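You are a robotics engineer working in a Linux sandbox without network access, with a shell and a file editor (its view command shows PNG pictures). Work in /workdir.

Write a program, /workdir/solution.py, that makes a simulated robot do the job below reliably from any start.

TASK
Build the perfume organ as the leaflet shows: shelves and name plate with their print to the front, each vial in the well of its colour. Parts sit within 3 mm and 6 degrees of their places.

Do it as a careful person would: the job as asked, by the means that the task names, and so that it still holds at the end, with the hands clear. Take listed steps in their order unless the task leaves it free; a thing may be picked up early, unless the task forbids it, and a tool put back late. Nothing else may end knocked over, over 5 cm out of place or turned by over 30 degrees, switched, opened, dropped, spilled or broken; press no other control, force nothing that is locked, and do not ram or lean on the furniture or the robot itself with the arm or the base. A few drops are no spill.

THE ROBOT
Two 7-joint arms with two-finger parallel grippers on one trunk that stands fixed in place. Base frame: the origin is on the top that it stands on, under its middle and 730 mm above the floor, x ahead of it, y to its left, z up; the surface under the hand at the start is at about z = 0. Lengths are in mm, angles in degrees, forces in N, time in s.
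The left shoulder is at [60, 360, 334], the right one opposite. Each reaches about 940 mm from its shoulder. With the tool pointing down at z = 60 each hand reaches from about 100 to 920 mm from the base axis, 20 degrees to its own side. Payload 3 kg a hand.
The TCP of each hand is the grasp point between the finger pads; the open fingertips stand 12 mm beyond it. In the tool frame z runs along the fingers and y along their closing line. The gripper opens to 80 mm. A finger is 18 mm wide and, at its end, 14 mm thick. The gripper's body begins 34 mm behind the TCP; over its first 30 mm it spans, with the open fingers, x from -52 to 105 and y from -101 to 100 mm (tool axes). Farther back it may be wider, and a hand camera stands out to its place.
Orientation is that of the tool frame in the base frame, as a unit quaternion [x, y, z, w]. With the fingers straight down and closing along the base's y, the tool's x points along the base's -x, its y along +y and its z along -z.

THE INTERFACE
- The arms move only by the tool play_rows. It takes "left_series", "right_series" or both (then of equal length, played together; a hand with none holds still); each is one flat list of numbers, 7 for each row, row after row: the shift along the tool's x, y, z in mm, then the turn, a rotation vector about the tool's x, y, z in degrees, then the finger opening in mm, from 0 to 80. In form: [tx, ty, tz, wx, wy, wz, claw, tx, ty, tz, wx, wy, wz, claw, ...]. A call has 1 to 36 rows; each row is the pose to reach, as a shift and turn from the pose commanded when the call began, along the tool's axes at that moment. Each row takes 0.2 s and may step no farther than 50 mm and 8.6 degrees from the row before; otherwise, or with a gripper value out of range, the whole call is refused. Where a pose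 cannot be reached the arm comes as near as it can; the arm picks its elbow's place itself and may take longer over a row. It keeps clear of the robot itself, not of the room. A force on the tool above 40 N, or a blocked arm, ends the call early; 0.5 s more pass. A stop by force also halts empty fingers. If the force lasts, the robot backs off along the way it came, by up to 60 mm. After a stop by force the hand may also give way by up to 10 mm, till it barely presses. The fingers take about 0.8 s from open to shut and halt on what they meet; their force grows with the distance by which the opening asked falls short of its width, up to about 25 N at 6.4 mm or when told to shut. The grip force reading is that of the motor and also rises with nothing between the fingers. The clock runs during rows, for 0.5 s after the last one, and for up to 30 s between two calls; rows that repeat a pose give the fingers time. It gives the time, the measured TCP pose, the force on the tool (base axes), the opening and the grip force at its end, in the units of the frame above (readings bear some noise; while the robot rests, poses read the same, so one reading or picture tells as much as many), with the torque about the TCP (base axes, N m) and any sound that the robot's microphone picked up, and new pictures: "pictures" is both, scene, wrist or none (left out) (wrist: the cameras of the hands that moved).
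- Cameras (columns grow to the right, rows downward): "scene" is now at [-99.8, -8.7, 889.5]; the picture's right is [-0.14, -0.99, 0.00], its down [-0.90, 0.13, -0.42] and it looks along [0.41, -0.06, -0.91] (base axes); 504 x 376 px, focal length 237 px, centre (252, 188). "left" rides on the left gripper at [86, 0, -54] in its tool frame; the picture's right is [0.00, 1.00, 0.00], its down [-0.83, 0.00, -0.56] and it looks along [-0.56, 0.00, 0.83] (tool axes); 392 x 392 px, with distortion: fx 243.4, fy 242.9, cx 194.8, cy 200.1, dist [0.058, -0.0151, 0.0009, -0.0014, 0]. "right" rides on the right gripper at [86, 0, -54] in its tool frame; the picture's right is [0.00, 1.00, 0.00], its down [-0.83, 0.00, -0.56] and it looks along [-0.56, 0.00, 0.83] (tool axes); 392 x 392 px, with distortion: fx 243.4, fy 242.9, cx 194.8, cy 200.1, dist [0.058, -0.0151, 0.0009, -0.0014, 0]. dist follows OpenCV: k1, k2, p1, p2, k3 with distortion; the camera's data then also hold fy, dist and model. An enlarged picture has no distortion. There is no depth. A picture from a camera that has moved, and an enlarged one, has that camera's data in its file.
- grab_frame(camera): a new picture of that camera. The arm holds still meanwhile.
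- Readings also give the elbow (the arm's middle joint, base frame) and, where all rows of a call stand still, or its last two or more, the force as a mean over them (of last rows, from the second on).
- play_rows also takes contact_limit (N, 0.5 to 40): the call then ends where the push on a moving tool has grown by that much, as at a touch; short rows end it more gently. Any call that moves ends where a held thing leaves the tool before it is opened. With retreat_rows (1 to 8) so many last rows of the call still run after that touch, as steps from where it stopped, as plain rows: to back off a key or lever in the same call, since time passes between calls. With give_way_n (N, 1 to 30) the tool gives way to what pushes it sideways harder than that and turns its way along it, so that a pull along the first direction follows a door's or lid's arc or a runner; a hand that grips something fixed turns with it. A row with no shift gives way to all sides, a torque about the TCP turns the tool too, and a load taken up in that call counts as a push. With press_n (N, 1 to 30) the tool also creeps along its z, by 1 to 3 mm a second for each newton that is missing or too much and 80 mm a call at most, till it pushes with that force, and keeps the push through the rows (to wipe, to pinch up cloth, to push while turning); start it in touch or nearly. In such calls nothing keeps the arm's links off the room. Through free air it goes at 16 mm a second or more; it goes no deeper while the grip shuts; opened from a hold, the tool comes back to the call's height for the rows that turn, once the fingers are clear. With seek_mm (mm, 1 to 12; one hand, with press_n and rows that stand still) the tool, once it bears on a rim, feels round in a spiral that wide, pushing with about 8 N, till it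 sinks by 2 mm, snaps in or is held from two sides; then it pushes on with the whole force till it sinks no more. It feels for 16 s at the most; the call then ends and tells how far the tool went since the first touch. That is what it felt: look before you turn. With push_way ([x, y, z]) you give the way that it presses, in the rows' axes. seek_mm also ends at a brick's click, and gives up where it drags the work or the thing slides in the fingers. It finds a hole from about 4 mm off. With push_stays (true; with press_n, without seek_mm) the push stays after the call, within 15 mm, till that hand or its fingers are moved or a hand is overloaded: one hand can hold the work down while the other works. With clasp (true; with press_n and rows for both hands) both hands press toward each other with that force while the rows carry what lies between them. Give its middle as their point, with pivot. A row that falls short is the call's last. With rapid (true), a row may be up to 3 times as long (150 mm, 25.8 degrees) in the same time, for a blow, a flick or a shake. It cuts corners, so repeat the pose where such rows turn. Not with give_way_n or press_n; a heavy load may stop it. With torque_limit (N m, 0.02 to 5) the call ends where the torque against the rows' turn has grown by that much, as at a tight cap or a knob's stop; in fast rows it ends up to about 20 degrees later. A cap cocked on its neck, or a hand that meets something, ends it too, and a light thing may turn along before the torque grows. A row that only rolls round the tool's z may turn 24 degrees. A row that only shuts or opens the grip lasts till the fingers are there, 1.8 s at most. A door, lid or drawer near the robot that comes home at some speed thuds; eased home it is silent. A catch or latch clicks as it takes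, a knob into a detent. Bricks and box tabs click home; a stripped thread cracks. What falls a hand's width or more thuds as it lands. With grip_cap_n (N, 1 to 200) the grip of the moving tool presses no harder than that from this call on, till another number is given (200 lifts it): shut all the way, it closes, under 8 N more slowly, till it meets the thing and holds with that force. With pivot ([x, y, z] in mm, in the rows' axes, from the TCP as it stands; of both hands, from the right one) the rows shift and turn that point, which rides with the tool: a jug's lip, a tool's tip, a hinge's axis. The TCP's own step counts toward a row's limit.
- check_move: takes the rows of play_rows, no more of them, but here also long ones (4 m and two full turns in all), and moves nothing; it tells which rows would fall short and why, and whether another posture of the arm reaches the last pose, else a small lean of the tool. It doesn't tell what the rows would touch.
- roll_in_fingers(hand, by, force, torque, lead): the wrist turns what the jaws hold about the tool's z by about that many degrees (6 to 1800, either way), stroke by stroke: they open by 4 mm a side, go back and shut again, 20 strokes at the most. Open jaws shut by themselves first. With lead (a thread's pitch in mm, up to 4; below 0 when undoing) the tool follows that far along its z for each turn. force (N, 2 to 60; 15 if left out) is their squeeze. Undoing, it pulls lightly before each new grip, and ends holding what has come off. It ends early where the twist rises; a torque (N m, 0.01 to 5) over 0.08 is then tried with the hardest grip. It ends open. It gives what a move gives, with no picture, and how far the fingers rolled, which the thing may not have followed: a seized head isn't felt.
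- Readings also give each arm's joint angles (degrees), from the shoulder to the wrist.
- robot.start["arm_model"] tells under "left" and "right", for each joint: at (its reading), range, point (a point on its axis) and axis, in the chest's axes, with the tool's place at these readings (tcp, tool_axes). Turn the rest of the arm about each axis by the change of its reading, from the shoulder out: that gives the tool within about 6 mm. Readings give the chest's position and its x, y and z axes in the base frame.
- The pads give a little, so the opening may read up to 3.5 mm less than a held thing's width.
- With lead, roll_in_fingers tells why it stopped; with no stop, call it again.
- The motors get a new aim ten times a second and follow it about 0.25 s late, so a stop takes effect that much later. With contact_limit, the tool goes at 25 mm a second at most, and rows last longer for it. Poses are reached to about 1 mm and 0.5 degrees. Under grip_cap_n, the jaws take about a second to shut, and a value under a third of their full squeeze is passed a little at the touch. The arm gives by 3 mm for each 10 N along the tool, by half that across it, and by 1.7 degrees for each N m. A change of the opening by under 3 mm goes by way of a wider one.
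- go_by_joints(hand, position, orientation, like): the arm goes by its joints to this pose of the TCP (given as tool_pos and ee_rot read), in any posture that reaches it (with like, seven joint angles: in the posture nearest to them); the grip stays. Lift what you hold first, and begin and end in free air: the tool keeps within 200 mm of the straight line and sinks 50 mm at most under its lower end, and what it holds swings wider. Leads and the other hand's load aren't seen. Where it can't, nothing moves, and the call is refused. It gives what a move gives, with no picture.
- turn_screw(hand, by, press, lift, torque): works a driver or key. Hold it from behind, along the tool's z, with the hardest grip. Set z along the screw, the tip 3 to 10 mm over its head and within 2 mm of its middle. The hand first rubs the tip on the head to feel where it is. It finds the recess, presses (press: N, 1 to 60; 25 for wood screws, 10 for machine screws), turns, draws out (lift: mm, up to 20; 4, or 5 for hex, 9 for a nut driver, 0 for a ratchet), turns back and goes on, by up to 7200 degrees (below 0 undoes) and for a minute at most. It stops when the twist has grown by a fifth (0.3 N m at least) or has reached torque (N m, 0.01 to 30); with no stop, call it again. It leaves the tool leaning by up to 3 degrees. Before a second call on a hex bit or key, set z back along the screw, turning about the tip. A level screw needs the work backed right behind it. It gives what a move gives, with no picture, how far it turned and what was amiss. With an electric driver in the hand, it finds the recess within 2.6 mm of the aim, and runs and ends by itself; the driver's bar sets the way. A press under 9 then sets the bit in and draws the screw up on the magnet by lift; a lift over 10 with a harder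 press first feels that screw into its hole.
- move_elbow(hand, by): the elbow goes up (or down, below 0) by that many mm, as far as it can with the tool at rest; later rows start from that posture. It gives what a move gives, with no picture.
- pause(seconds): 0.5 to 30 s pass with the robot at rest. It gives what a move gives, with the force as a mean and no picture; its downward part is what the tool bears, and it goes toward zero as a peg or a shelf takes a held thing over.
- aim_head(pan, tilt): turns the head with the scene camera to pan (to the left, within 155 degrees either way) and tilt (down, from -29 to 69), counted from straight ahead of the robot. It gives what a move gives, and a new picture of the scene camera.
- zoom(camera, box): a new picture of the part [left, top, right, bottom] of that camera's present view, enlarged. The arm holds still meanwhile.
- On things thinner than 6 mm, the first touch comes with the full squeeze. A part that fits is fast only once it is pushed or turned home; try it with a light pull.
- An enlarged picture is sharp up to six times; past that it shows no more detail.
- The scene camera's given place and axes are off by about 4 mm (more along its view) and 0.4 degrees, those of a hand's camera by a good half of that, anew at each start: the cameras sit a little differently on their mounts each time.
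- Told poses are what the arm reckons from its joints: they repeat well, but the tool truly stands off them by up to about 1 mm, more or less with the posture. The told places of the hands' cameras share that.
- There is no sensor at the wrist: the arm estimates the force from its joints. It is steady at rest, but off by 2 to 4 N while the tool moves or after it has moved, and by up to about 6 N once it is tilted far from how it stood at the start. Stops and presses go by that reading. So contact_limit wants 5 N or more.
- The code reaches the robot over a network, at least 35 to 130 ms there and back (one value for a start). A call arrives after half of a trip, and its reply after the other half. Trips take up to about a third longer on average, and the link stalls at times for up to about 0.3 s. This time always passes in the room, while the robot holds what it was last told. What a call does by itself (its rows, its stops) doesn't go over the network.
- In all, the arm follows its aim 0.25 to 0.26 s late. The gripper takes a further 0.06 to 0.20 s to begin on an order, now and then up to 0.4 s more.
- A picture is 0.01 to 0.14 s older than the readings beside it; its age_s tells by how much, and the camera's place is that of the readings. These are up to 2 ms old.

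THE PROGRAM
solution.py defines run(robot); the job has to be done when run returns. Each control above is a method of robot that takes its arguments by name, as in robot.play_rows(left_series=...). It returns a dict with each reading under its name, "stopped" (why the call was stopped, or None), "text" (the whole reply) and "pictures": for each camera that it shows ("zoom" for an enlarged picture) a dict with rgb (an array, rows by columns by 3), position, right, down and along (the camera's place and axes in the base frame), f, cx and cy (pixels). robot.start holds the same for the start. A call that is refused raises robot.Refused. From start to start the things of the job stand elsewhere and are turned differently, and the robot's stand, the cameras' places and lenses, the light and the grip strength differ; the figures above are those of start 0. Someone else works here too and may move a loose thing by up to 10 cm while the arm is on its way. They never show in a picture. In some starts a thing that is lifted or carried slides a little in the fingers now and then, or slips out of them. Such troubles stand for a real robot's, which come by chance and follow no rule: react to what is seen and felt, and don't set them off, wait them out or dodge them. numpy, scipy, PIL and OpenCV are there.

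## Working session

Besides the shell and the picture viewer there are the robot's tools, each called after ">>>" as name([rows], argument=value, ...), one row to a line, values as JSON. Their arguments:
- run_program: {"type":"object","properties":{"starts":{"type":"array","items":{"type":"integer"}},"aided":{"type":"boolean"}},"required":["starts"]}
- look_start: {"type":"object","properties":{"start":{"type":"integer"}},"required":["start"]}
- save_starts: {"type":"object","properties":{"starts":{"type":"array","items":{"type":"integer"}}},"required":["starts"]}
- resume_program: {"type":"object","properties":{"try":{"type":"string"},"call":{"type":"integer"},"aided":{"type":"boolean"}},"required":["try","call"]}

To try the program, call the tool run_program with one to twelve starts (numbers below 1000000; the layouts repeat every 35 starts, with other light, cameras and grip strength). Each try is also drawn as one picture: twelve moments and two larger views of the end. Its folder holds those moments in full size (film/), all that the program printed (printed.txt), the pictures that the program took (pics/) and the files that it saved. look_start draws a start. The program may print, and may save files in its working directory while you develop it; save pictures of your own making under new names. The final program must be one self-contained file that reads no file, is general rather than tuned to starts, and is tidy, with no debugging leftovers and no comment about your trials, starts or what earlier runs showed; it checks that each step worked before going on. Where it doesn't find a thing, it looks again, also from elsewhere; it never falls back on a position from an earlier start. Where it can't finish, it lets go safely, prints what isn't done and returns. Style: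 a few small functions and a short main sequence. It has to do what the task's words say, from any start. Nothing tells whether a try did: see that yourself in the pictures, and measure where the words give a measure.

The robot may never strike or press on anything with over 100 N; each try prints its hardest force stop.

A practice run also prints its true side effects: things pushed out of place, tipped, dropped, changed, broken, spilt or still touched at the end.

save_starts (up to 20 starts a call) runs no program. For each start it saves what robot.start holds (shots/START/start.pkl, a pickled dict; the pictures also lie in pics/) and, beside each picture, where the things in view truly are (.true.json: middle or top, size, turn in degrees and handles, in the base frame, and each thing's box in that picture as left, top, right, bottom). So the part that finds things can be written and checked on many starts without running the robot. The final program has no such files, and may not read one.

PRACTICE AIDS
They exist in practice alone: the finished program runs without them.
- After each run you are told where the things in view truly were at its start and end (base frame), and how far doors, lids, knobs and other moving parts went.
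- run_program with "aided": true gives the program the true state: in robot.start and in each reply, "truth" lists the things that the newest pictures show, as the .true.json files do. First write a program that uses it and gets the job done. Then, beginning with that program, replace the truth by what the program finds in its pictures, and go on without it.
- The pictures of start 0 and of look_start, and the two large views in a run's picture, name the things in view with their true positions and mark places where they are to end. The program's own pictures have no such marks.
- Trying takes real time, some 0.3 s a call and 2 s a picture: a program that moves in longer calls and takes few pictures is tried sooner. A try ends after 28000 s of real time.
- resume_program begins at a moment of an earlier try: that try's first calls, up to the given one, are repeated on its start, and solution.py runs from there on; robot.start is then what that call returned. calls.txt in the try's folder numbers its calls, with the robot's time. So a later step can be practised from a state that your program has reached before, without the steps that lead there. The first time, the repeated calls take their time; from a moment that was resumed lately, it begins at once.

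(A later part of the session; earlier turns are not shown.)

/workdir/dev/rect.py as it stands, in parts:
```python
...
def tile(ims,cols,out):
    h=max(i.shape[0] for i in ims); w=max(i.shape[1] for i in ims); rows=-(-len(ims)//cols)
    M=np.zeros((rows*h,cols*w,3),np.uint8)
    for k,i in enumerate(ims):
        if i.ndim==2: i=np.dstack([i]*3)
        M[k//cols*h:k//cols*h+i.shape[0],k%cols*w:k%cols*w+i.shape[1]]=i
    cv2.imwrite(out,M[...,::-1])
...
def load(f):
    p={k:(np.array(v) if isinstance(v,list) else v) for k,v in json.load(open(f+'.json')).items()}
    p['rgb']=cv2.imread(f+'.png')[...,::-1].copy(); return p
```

>>> run_program(starts=[3,4,5,6,8,10,12,14,15,19], aided=true)

```text
start 3: the program ran to its end; ended at 17 s after 10 calls; force stops 0; side effects: none; picture: runs/010_start3/film.png
truly, at the start (base frame, mm): organ base middle [339.0, -41.0, 8.0], turned 1.0 degrees; stepped side middle [355.0, -356.0, 52.0], turned -92.0 degrees; stepped side middle [353.0, -402.0, 52.0], turned -92.0 degrees; green organ shelf middle [348.0, 265.0, 20.0], turned -90.0 degrees; black essence vial middle [431.0, -256.0, 43.0], turned -92.0 degrees; red essence vial middle [290.0, -195.0, 43.0], turned -92.0 degrees; blue essence vial middle [357.0, -308.0, 43.0], turned -92.0 degrees; pink organ shelf middle [418.0, 265.0, 20.0], turned -90.0 degrees; pink essence vial middle [433.0, -201.0, 43.0], turned -92.0 degrees; purple essence vial middle [285.0, -305.0, 43.0], turned -92.0 degrees; white essence vial middle [359.0, -253.0, 43.0], turned -92.0 degrees; cream organ shelf middle [214.0, 185.0, 16.0], turned -68.0 degrees; yellow essence vial middle [361.0, -198.0, 43.0], turned -92.0 degrees; orange essence vial middle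 [429.0, -311.0, 43.0], turned -92.0 degrees; green essence vial middle [287.0, -250.0, 43.0], turned -92.0 degrees; name plate middle [488.0, 265.0, 21.0], turned -90.0 degrees
truly, at the end (base frame, mm): organ base middle [339.0, -41.0, 8.0], turned 1.0 degrees; stepped side middle [355.0, -356.0, 52.0], turned -92.0 degrees; stepped side middle [353.0, -402.0, 52.0], turned -92.0 degrees; green organ shelf middle [348.0, 265.0, 20.0], turned -90.0 degrees; black essence vial middle [431.0, -256.0, 43.0], turned -92.0 degrees; red essence vial middle [290.0, -195.0, 43.0], turned -92.0 degrees; blue essence vial middle [357.0, -308.0, 43.0], turned -92.0 degrees; pink organ shelf middle [418.0, 265.0, 20.0], turned -90.0 degrees; pink essence vial middle [433.0, -201.0, 43.0], turned -92.0 degrees; purple essence vial middle [285.0, -305.0, 43.0], turned -92.0 degrees; white essence vial middle [359.0, -253.0, 43.0], turned -92.0 degrees; cream organ shelf middle [214.0, 185.0, 16.0], turned -68.0 degrees; yellow essence vial middle [361.0, -198.0, 43.0], turned -92.0 degrees; orange essence vial middle [429.0, -311.0, 43.0], turned -92.0 degrees; green essence vial middle [287.0, -250.0, 43.0], turned -92.0 degrees; name plate middle [488.0, 265.0, 21.0], turned -90.0 degrees

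start 4: the program ran to its end; ended at 16 s after 10 calls; force stops 0; side effects: none; picture: runs/010_start4/film.png
truly, at the start (base frame, mm): organ base middle [380.0, -10.0, 8.0], turned -90.0 degrees; stepped side middle [344.0, -340.0, 52.0], turned -96.0 degrees; stepped side middle [340.0, -386.0, 52.0], turned -96.0 degrees; green organ shelf middle [342.0, 262.0, 20.0], turned -87.0 degrees; black essence vial middle [426.0, -245.0, 43.0], turned -96.0 degrees; red essence vial middle [288.0, -176.0, 43.0], turned -96.0 degrees; blue essence vial middle [349.0, -292.0, 43.0], turned -96.0 degrees; pink organ shelf middle [412.0, 266.0, 20.0], turned -87.0 degrees; pink essence vial middle [431.0, -190.0, 43.0], turned -96.0 degrees; purple essence vial middle [277.0, -285.0, 43.0], turned -96.0 degrees; white essence vial middle [354.0, -238.0, 43.0], turned -96.0 degrees; cream organ shelf middle [199.0, 213.0, 17.0], turned -149.0 degrees; yellow essence vial middle [360.0, -183.0, 43.0], turned -96.0 degrees; orange essence vial middle [420.0, -299.0, 43.0], turned -96.0 degrees; green essence vial middle [283.0, -231.0, 43.0], turned -96.0 degrees; name plate middle [482.0, 270.0, 21.0], turned -87.0 degrees
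truly, at the end (base frame, mm): organ base middle [380.0, -10.0, 8.0], turned -90.0 degrees; stepped side middle [344.0, -340.0, 52.0], turned -96.0 degrees; stepped side middle [340.0, -386.0, 52.0], turned -96.0 degrees; green organ shelf middle [342.0, 262.0, 20.0], turned -87.0 degrees; black essence vial middle [426.0, -245.0, 43.0], turned -96.0 degrees; red essence vial middle [288.0, -176.0, 43.0], turned -96.0 degrees; blue essence vial middle [349.0, -292.0, 43.0], turned -96.0 degrees; pink organ shelf middle [412.0, 266.0, 20.0], turned -87.0 degrees; pink essence vial middle [431.0, -190.0, 43.0], turned -96.0 degrees; purple essence vial middle [277.0, -285.0, 43.0], turned -96.0 degrees; white essence vial middle [354.0, -238.0, 43.0], turned -96.0 degrees; cream organ shelf middle [199.0, 213.0, 17.0], turned -149.0 degrees; yellow essence vial middle [360.0, -183.0, 43.0], turned -96.0 degrees; orange essence vial middle [420.0, -299.0, 43.0], turned -96.0 degrees; green essence vial middle [283.0, -231.0, 43.0], turned -96.0 degrees; name plate middle [482.0, 270.0, 21.0], turned -87.0 degrees

start 5: the program ran to its end; ended at 16 s after 10 calls; force stops 0; side effects: none; picture: runs/010_start5/film.png
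truly, at the start (base frame, mm): organ base middle [414.0, -9.0, 8.0], turned 95.0 degrees; stepped side middle [364.0, -341.0, 52.0], turned -92.0 degrees; stepped side middle [362.0, -387.0, 52.0], turned -92.0 degrees; green organ shelf middle [348.0, 265.0, 20.0], turned -90.0 degrees; black essence vial middle [440.0, -241.0, 43.0], turned -92.0 degrees; red essence vial middle [299.0, -180.0, 43.0], turned -92.0 degrees; blue essence vial middle [366.0, -293.0, 43.0], turned -92.0 degrees; pink organ shelf middle [418.0, 265.0, 20.0], turned -90.0 degrees; pink essence vial middle [443.0, -186.0, 43.0], turned -92.0 degrees; purple essence vial middle [294.0, -290.0, 43.0], turned -92.0 degrees; white essence vial middle [368.0, -238.0, 43.0], turned -92.0 degrees; cream organ shelf middle [218.0, 265.0, 8.0], turned -92.0 degrees; yellow essence vial middle [371.0, -183.0, 43.0], turned -92.0 degrees; orange essence vial middle [438.0, -296.0, 43.0], turned -92.0 degrees; green essence vial middle [296.0, -235.0, 43.0], turned -92.0 degrees; name plate middle [488.0, 265.0, 21.0], turned -90.0 degrees
truly, at the end (base frame, mm): organ base middle [414.0, -9.0, 8.0], turned 95.0 degrees; stepped side middle [364.0, -341.0, 52.0], turned -92.0 degrees; stepped side middle [362.0, -387.0, 52.0], turned -92.0 degrees; green organ shelf middle [348.0, 265.0, 20.0], turned -90.0 degrees; black essence vial middle [440.0, -241.0, 43.0], turned -92.0 degrees; red essence vial middle [299.0, -180.0, 43.0], turned -92.0 degrees; blue essence vial middle [366.0, -293.0, 43.0], turned -92.0 degrees; pink organ shelf middle [418.0, 265.0, 20.0], turned -90.0 degrees; pink essence vial middle [443.0, -186.0, 43.0], turned -92.0 degrees; purple essence vial middle [294.0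, -290.0, 43.0], turned -92.0 degrees; white essence vial middle [368.0, -238.0, 43.0], turned -92.0 degrees; cream organ shelf middle [218.0, 265.0, 8.0], turned -92.0 degrees; yellow essence vial middle [371.0, -183.0, 43.0], turned -92.0 degrees; orange essence vial middle [438.0, -296.0, 43.0], turned -92.0 degrees; green essence vial middle [296.0, -235.0, 43.0], turned -92.0 degrees; name plate middle [488.0, 265.0, 21.0], turned -90.0 degrees

start 6: the program ran to its end; ended at 16 s after 10 calls; force stops 0; side effects: none; picture: runs/010_start6/film.png
truly, at the start (base frame, mm): organ base middle [211.0, 8.0, 8.0], turned -82.0 degrees; stepped side middle [355.0, -333.0, 52.0], turned -88.0 degrees; stepped side middle [357.0, -379.0, 52.0], turned -88.0 degrees; green organ shelf middle [328.0, 299.0, 20.0], turned -81.0 degrees; black essence vial middle [423.0, -227.0, 43.0], turned -88.0 degrees; red essence vial middle [277.0, -178.0, 43.0], turned -88.0 degrees; blue essence vial middle [353.0, -285.0, 43.0], turned -88.0 degrees; pink organ shelf middle [390.0, 348.0, 20.0], turned -86.0 degrees; pink essence vial middle [421.0, -172.0, 43.0], turned -88.0 degrees; purple essence vial middle [281.0, -288.0, 43.0], turned -88.0 degrees; white essence vial middle [351.0, -230.0, 43.0], turned -88.0 degrees; cream organ shelf middle [259.0, 288.0, 20.0], turned -81.0 degrees; yellow essence vial middle [349.0, -175.0, 43.0], turned -88.0 degrees; orange essence vial middle [425.0, -282.0, 43.0], turned -88.0 degrees; green essence vial middle [279.0, -233.0, 43.0], turned -88.0 degrees; name plate middle [467.0, 321.0, 21.0], turned -81.0 degrees
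truly, at the end (base frame, mm): organ base middle [211.0, 8.0, 8.0], turned -82.0 degrees; stepped side middle [355.0, -333.0, 52.0], turned -88.0 degrees; stepped side middle [357.0, -379.0, 52.0], turned -88.0 degrees; green organ shelf middle [328.0, 299.0, 20.0], turned -81.0 degrees; black essence vial middle [423.0, -227.0, 43.0], turned -88.0 degrees; red essence vial middle [277.0, -178.0, 43.0], turned -88.0 degrees; blue essence vial middle [353.0, -285.0, 43.0], turned -88.0 degrees; pink organ shelf middle [390.0, 348.0, 20.0], turned -86.0 degrees; pink essence vial middle [421.0, -172.0, 43.0], turned -88.0 degrees; purple essence vial middle [281.0, -288.0, 43.0], turned -88.0 degrees; white essence vial middle [351.0, -230.0, 43.0], turned -88.0 degrees; cream organ shelf middle [259.0, 288.0, 20.0], turned -81.0 degrees; yellow essence vial middle [349.0, -175.0, 43.0], turned -88.0 degrees; orange essence vial middle [425.0, -282.0, 43.0], turned -88.0 degrees; green essence vial middle [279.0, -233.0, 43.0], turned -88.0 degrees; name plate middle [467.0, 321.0, 21.0], turned -81.0 degrees

start 8: the program ran to its end; ended at 16 s after 10 calls; force stops 0; side effects: none; picture: runs/010_start8/film.png
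truly, at the start (base frame, mm): organ base middle [317.0, -22.0, 8.0], turned -167.0 degrees; stepped side middle [336.0, -366.0, 52.0], turned -98.0 degrees; stepped side middle [329.0, -412.0, 52.0], turned -98.0 degrees; green organ shelf middle [335.0, 215.0, 20.0], turned 90.0 degrees; black essence vial middle [422.0, -275.0, 43.0], turned -98.0 degrees; red essence vial middle [288.0, -199.0, 43.0], turned -98.0 degrees; blue essence vial middle [343.0, -319.0, 43.0], turned -98.0 degrees; pink organ shelf middle [430.0, 226.0, 20.0], turned -85.0 degrees; pink essence vial middle [430.0, -220.0, 43.0], turned -98.0 degrees; purple essence vial middle [271.0, -308.0, 43.0], turned -98.0 degrees; white essence vial middle [351.0, -264.0, 43.0], turned -98.0 degrees; cream organ shelf middle [207.0, 236.0, 8.0], turned -91.0 degrees; yellow essence vial middle [359.0, -210.0, 43.0], turned -98.0 degrees; orange essence vial middle [414.0, -329.0, 43.0], turned -98.0 degrees; green essence vial middle [280.0, -254.0, 43.0], turned -98.0 degrees; name plate middle [488.0, 265.0, 21.0], turned -90.0 degrees
truly, at the end (base frame, mm): organ base middle [317.0, -22.0, 8.0], turned -167.0 degrees; stepped side middle [336.0, -366.0, 52.0], turned -98.0 degrees; stepped side middle [329.0, -412.0, 52.0], turned -98.0 degrees; green organ shelf middle [335.0, 215.0, 20.0], turned 90.0 degrees; black essence vial middle [422.0, -275.0, 43.0], turned -98.0 degrees; red essence vial middle [288.0, -199.0, 43.0], turned -98.0 degrees; blue essence vial middle [343.0, -319.0, 43.0], turned -98.0 degrees; pink organ shelf middle [430.0, 226.0, 20.0], turned -85.0 degrees; pink essence vial middle [430.0, -220.0, 43.0], turned -98.0 degrees; purple essence vial middle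 [271.0, -308.0, 43.0], turned -98.0 degrees; white essence vial middle [351.0, -264.0, 43.0], turned -98.0 degrees; cream organ shelf middle [207.0, 236.0, 8.0], turned -91.0 degrees; yellow essence vial middle [359.0, -210.0, 43.0], turned -98.0 degrees; orange essence vial middle [414.0, -329.0, 43.0], turned -98.0 degrees; green essence vial middle [280.0, -254.0, 43.0], turned -98.0 degrees; name plate middle [488.0, 265.0, 21.0], turned -90.0 degrees

start 10: the program ran to its end; ended at 16 s after 10 calls; force stops 0; side effects: none; picture: runs/010_start10/film.png
truly, at the start (base frame, mm): organ base middle [388.0, 6.0, 8.0], turned -83.0 degrees; stepped side middle [368.0, -369.0, 52.0], turned -88.0 degrees; stepped side middle [370.0, -415.0, 52.0], turned -88.0 degrees; green organ shelf middle [333.0, 299.0, 20.0], turned -100.0 degrees; black essence vial middle [436.0, -264.0, 43.0], turned -88.0 degrees; red essence vial middle [291.0, -214.0, 43.0], turned -88.0 degrees; blue essence vial middle [366.0, -321.0, 43.0], turned -88.0 degrees; pink organ shelf middle [430.0, 318.0, 20.0], turned 81.0 degrees; pink essence vial middle [434.0, -209.0, 43.0], turned -88.0 degrees; purple essence vial middle [294.0, -324.0, 43.0], turned -88.0 degrees; white essence vial middle [364.0, -266.0, 43.0], turned -88.0 degrees; cream organ shelf middle [209.0, 373.0, 17.0], turned 118.0 degrees; yellow essence vial middle [363.0, -211.0, 43.0], turned -88.0 degrees; orange essence vial middle [438.0, -319.0, 43.0], turned -88.0 degrees; green essence vial middle [293.0, -269.0, 43.0], turned -88.0 degrees; name plate middle [471.0, 275.0, 21.0], turned -100.0 degrees
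truly, at the end (base frame, mm): organ base middle [388.0, 6.0, 8.0], turned -83.0 degrees; stepped side middle [368.0, -369.0, 52.0], turned -88.0 degrees; stepped side middle [370.0, -415.0, 52.0], turned -88.0 degrees; green organ shelf middle [333.0, 299.0, 20.0], turned -100.0 degrees; black essence vial middle [436.0, -264.0, 43.0], turned -88.0 degrees; red essence vial middle [291.0, -214.0, 43.0], turned -88.0 degrees; blue essence vial middle [366.0, -321.0, 43.0], turned -88.0 degrees; pink organ shelf middle [430.0, 318.0, 20.0], turned 81.0 degrees; pink essence vial middle [434.0, -209.0, 43.0], turned -88.0 degrees; purple essence vial middle [294.0, -324.0, 43.0], turned -88.0 degrees; white essence vial middle [364.0, -266.0, 43.0], turned -88.0 degrees; cream organ shelf middle [209.0, 373.0, 17.0], turned 118.0 degrees; yellow essence vial middle [363.0, -211.0, 43.0], turned -88.0 degrees; orange essence vial middle [438.0, -319.0, 43.0], turned -88.0 degrees; green essence vial middle [293.0, -269.0, 43.0], turned -88.0 degrees; name plate middle [471.0, 275.0, 21.0], turned -100.0 degrees

start 12: the program ran to its end; ended at 18 s after 10 calls; force stops 0; side effects: none; picture: runs/010_start12/film.png
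truly, at the start (base frame, mm): organ base middle [416.0, -28.0, 8.0], turned -85.0 degrees; stepped side middle [363.0, -357.0, 52.0], turned -92.0 degrees; stepped side middle [361.0, -403.0, 52.0], turned -92.0 degrees; green organ shelf middle [338.0, 258.0, 20.0], turned -88.0 degrees; black essence vial middle [439.0, -257.0, 43.0], turned -92.0 degrees; red essence vial middle [297.0, -197.0, 43.0], turned -92.0 degrees; blue essence vial middle [365.0, -309.0, 43.0], turned -92.0 degrees; pink organ shelf middle [407.0, 261.0, 20.0], turned -88.0 degrees; pink essence vial middle [441.0, -202.0, 43.0], turned -92.0 degrees; purple essence vial middle [293.0, -306.0, 43.0], turned -92.0 degrees; white essence vial middle [367.0, -254.0, 43.0], turned -92.0 degrees; cream organ shelf middle [206.0, 327.0, 16.0], turned -67.0 degrees; yellow essence vial middle [369.0, -199.0, 43.0], turned -92.0 degrees; orange essence vial middle [437.0, -312.0, 43.0], turned -92.0 degrees; green essence vial middle [295.0, -252.0, 43.0], turned -92.0 degrees; name plate middle [477.0, 264.0, 21.0], turned -88.0 degrees
truly, at the end (base frame, mm): organ base middle [416.0, -28.0, 8.0], turned -85.0 degrees; stepped side middle [363.0, -357.0, 52.0], turned -92.0 degrees; stepped side middle [361.0, -403.0, 52.0], turned -92.0 degrees; green organ shelf middle [338.0, 258.0, 20.0], turned -88.0 degrees; black essence vial middle [439.0, -257.0, 43.0], turned -92.0 degrees; red essence vial middle [297.0, -197.0, 43.0], turned -92.0 degrees; blue essence vial middle [365.0, -309.0, 43.0], turned -92.0 degrees; pink organ shelf middle [407.0, 261.0, 20.0], turned -88.0 degrees; pink essence vial middle [441.0, -202.0, 43.0], turned -92.0 degrees; purple essence vial middle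 [293.0, -306.0, 43.0], turned -92.0 degrees; white essence vial middle [367.0, -254.0, 43.0], turned -92.0 degrees; cream organ shelf middle [206.0, 327.0, 16.0], turned -67.0 degrees; yellow essence vial middle [369.0, -199.0, 43.0], turned -92.0 degrees; orange essence vial middle [437.0, -312.0, 43.0], turned -92.0 degrees; green essence vial middle [295.0, -252.0, 43.0], turned -92.0 degrees; name plate middle [477.0, 264.0, 21.0], turned -88.0 degrees

start 14: the program ran to its end; ended at 16 s after 10 calls; force stops 0; side effects: none; picture: runs/010_start14/film.png
truly, at the start (base frame, mm): organ base middle [398.0, 3.0, 8.0], turned -87.0 degrees; stepped side middle [370.0, -354.0, 52.0], turned -90.0 degrees; stepped side middle [370.0, -400.0, 52.0], turned -90.0 degrees; green organ shelf middle [235.0, 344.0, 19.0], turned -148.0 degrees; black essence vial middle [442.0, -252.0, 43.0], turned -90.0 degrees; red essence vial middle [298.0, -196.0, 43.0], turned -90.0 degrees; blue essence vial middle [370.0, -306.0, 43.0], turned -90.0 degrees; pink organ shelf middle [448.0, 352.0, 20.0], turned -91.0 degrees; pink essence vial middle [442.0, -197.0, 43.0], turned -90.0 degrees; purple essence vial middle [298.0, -306.0, 43.0], turned -90.0 degrees; white essence vial middle [370.0, -251.0, 43.0], turned -90.0 degrees; cream organ shelf middle [185.0, 92.0, 15.0], turned -124.0 degrees; yellow essence vial middle [370.0, -196.0, 43.0], turned -90.0 degrees; orange essence vial middle [442.0, -307.0, 43.0], turned -90.0 degrees; green essence vial middle [298.0, -251.0, 43.0], turned -90.0 degrees; name plate middle [488.0, 265.0, 21.0], turned -90.0 degrees
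truly, at the end (base frame, mm): organ base middle [398.0, 3.0, 8.0], turned -87.0 degrees; stepped side middle [370.0, -354.0, 52.0], turned -90.0 degrees; stepped side middle [370.0, -400.0, 52.0], turned -90.0 degrees; green organ shelf middle [235.0, 344.0, 19.0], turned -148.0 degrees; black essence vial middle [442.0, -252.0, 43.0], turned -90.0 degrees; red essence vial middle [298.0, -196.0, 43.0], turned -90.0 degrees; blue essence vial middle [370.0, -306.0, 43.0], turned -90.0 degrees; pink organ shelf middle [448.0, 352.0, 20.0], turned -91.0 degrees; pink essence vial middle [442.0, -197.0, 43.0], turned -90.0 degrees; purple essence vial middle [298.0, -306.0, 43.0], turned -90.0 degrees; white essence vial middle [370.0, -251.0, 43.0], turned -90.0 degrees; cream organ shelf middle [185.0, 92.0, 15.0], turned -124.0 degrees; yellow essence vial middle [370.0, -196.0, 43.0], turned -90.0 degrees; orange essence vial middle [442.0, -307.0, 43.0], turned -90.0 degrees; green essence vial middle [298.0, -251.0, 43.0], turned -90.0 degrees; name plate middle [488.0, 265.0, 21.0], turned -90.0 degrees

start 15: the program ran to its end; ended at 16 s after 10 calls; force stops 0; side effects: none; picture: runs/010_start15/film.png
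truly, at the start (base frame, mm): organ base middle [351.0, -14.0, 8.0], turned 21.0 degrees; stepped side middle [345.0, -351.0, 52.0], turned -89.0 degrees; stepped side middle [346.0, -397.0, 52.0], turned -89.0 degrees; green organ shelf middle [347.0, 268.0, 20.0], turned -89.0 degrees; black essence vial middle [414.0, -246.0, 43.0], turned -89.0 degrees; red essence vial middle [269.0, -194.0, 43.0], turned -89.0 degrees; blue essence vial middle [343.0, -303.0, 43.0], turned -89.0 degrees; pink organ shelf middle [417.0, 269.0, 20.0], turned -89.0 degrees; pink essence vial middle [413.0, -191.0, 43.0], turned -89.0 degrees; purple essence vial middle [272.0, -304.0, 43.0], turned -89.0 degrees; white essence vial middle [342.0, -248.0, 43.0], turned -89.0 degrees; cream organ shelf middle [194.0, 272.0, 14.0], turned 74.0 degrees; yellow essence vial middle [341.0, -193.0, 43.0], turned -89.0 degrees; orange essence vial middle [415.0, -301.0, 43.0], turned -89.0 degrees; green essence vial middle [270.0, -249.0, 43.0], turned -89.0 degrees; name plate middle [487.0, 270.0, 21.0], turned -89.0 degrees
truly, at the end (base frame, mm): organ base middle [351.0, -14.0, 8.0], turned 21.0 degrees; stepped side middle [345.0, -351.0, 52.0], turned -89.0 degrees; stepped side middle [346.0, -397.0, 52.0], turned -89.0 degrees; green organ shelf middle [347.0, 268.0, 20.0], turned -89.0 degrees; black essence vial middle [414.0, -246.0, 43.0], turned -89.0 degrees; red essence vial middle [269.0, -194.0, 43.0], turned -89.0 degrees; blue essence vial middle [343.0, -303.0, 43.0], turned -89.0 degrees; pink organ shelf middle [417.0, 269.0, 20.0], turned -89.0 degrees; pink essence vial middle [413.0, -191.0, 43.0], turned -89.0 degrees; purple essence vial middle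 [272.0, -304.0, 43.0], turned -89.0 degrees; white essence vial middle [342.0, -248.0, 43.0], turned -89.0 degrees; cream organ shelf middle [194.0, 272.0, 14.0], turned 74.0 degrees; yellow essence vial middle [341.0, -193.0, 43.0], turned -89.0 degrees; orange essence vial middle [415.0, -301.0, 43.0], turned -89.0 degrees; green essence vial middle [270.0, -249.0, 43.0], turned -89.0 degrees; name plate middle [487.0, 270.0, 21.0], turned -89.0 degrees

start 19: the program ran to its end; ended at 16 s after 10 calls; force stops 0; side effects: none; picture: runs/010_start19/film.png
truly, at the start (base frame, mm): organ base middle [405.0, -9.0, 8.0], turned -92.0 degrees; stepped side middle [326.0, -356.0, 52.0], turned -109.0 degrees; stepped side middle [311.0, -400.0, 52.0], turned -109.0 degrees; green organ shelf middle [317.0, 298.0, 20.0], turned -90.0 degrees; black essence vial middle [427.0, -282.0, 43.0], turned -109.0 degrees; red essence vial middle [309.0, -183.0, 43.0], turned -109.0 degrees; blue essence vial middle [341.0, -311.0, 43.0], turned -109.0 degrees; pink organ shelf middle [419.0, 275.0, 20.0], turned 82.0 degrees; pink essence vial middle [445.0, -230.0, 43.0], turned -109.0 degrees; purple essence vial middle [273.0, -287.0, 43.0], turned -109.0 degrees; white essence vial middle [359.0, -259.0, 43.0], turned -109.0 degrees; cream organ shelf middle [206.0, 197.0, 8.0], turned 89.0 degrees; yellow essence vial middle [377.0, -207.0, 43.0], turned -109.0 degrees; orange essence vial middle [410.0, -334.0, 43.0], turned -109.0 degrees; green essence vial middle [291.0, -235.0, 43.0], turned -109.0 degrees; name plate middle [489.0, 264.0, 21.0], turned -90.0 degrees
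truly, at the end (base frame, mm): organ base middle [405.0, -9.0, 8.0], turned -92.0 degrees; stepped side middle [326.0, -356.0, 52.0], turned -109.0 degrees; stepped side middle [311.0, -400.0, 52.0], turned -109.0 degrees; green organ shelf middle [317.0, 298.0, 20.0], turned -90.0 degrees; black essence vial middle [427.0, -282.0, 43.0], turned -109.0 degrees; red essence vial middle [309.0, -183.0, 43.0], turned -109.0 degrees; blue essence vial middle [341.0, -311.0, 43.0], turned -109.0 degrees; pink organ shelf middle [419.0, 275.0, 20.0], turned 82.0 degrees; pink essence vial middle [445.0, -230.0, 43.0], turned -109.0 degrees; purple essence vial middle [273.0, -287.0, 43.0], turned -109.0 degrees; white essence vial middle [359.0, -259.0, 43.0], turned -109.0 degrees; cream organ shelf middle [206.0, 197.0, 8.0], turned 89.0 degrees; yellow essence vial middle [377.0, -207.0, 43.0], turned -109.0 degrees; orange essence vial middle [410.0, -334.0, 43.0], turned -109.0 degrees; green essence vial middle [291.0, -235.0, 43.0], turned -109.0 degrees; name plate middle [489.0, 264.0, 21.0], turned -90.0 degrees
```

```bash
cd /workdir; cat > dev/t1.py <<'E'
import pickle,sys,glob; sys.path.insert(0,'dev')
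from rect import *
ims=[]
for s in (3,10,14,15):
    S=pickle.load(open(f'runs/010_start{s}/S.pkl','rb'))
    ims+=[S['survey'][0]['rgb'],S['survey'][1]['rgb'],S['left'][1]['rgb'],S['left'][2]['rgb']]
tile(ims,4,'dev/m.png')
E
python3 dev/t1.py
```

```text
(no output)
```

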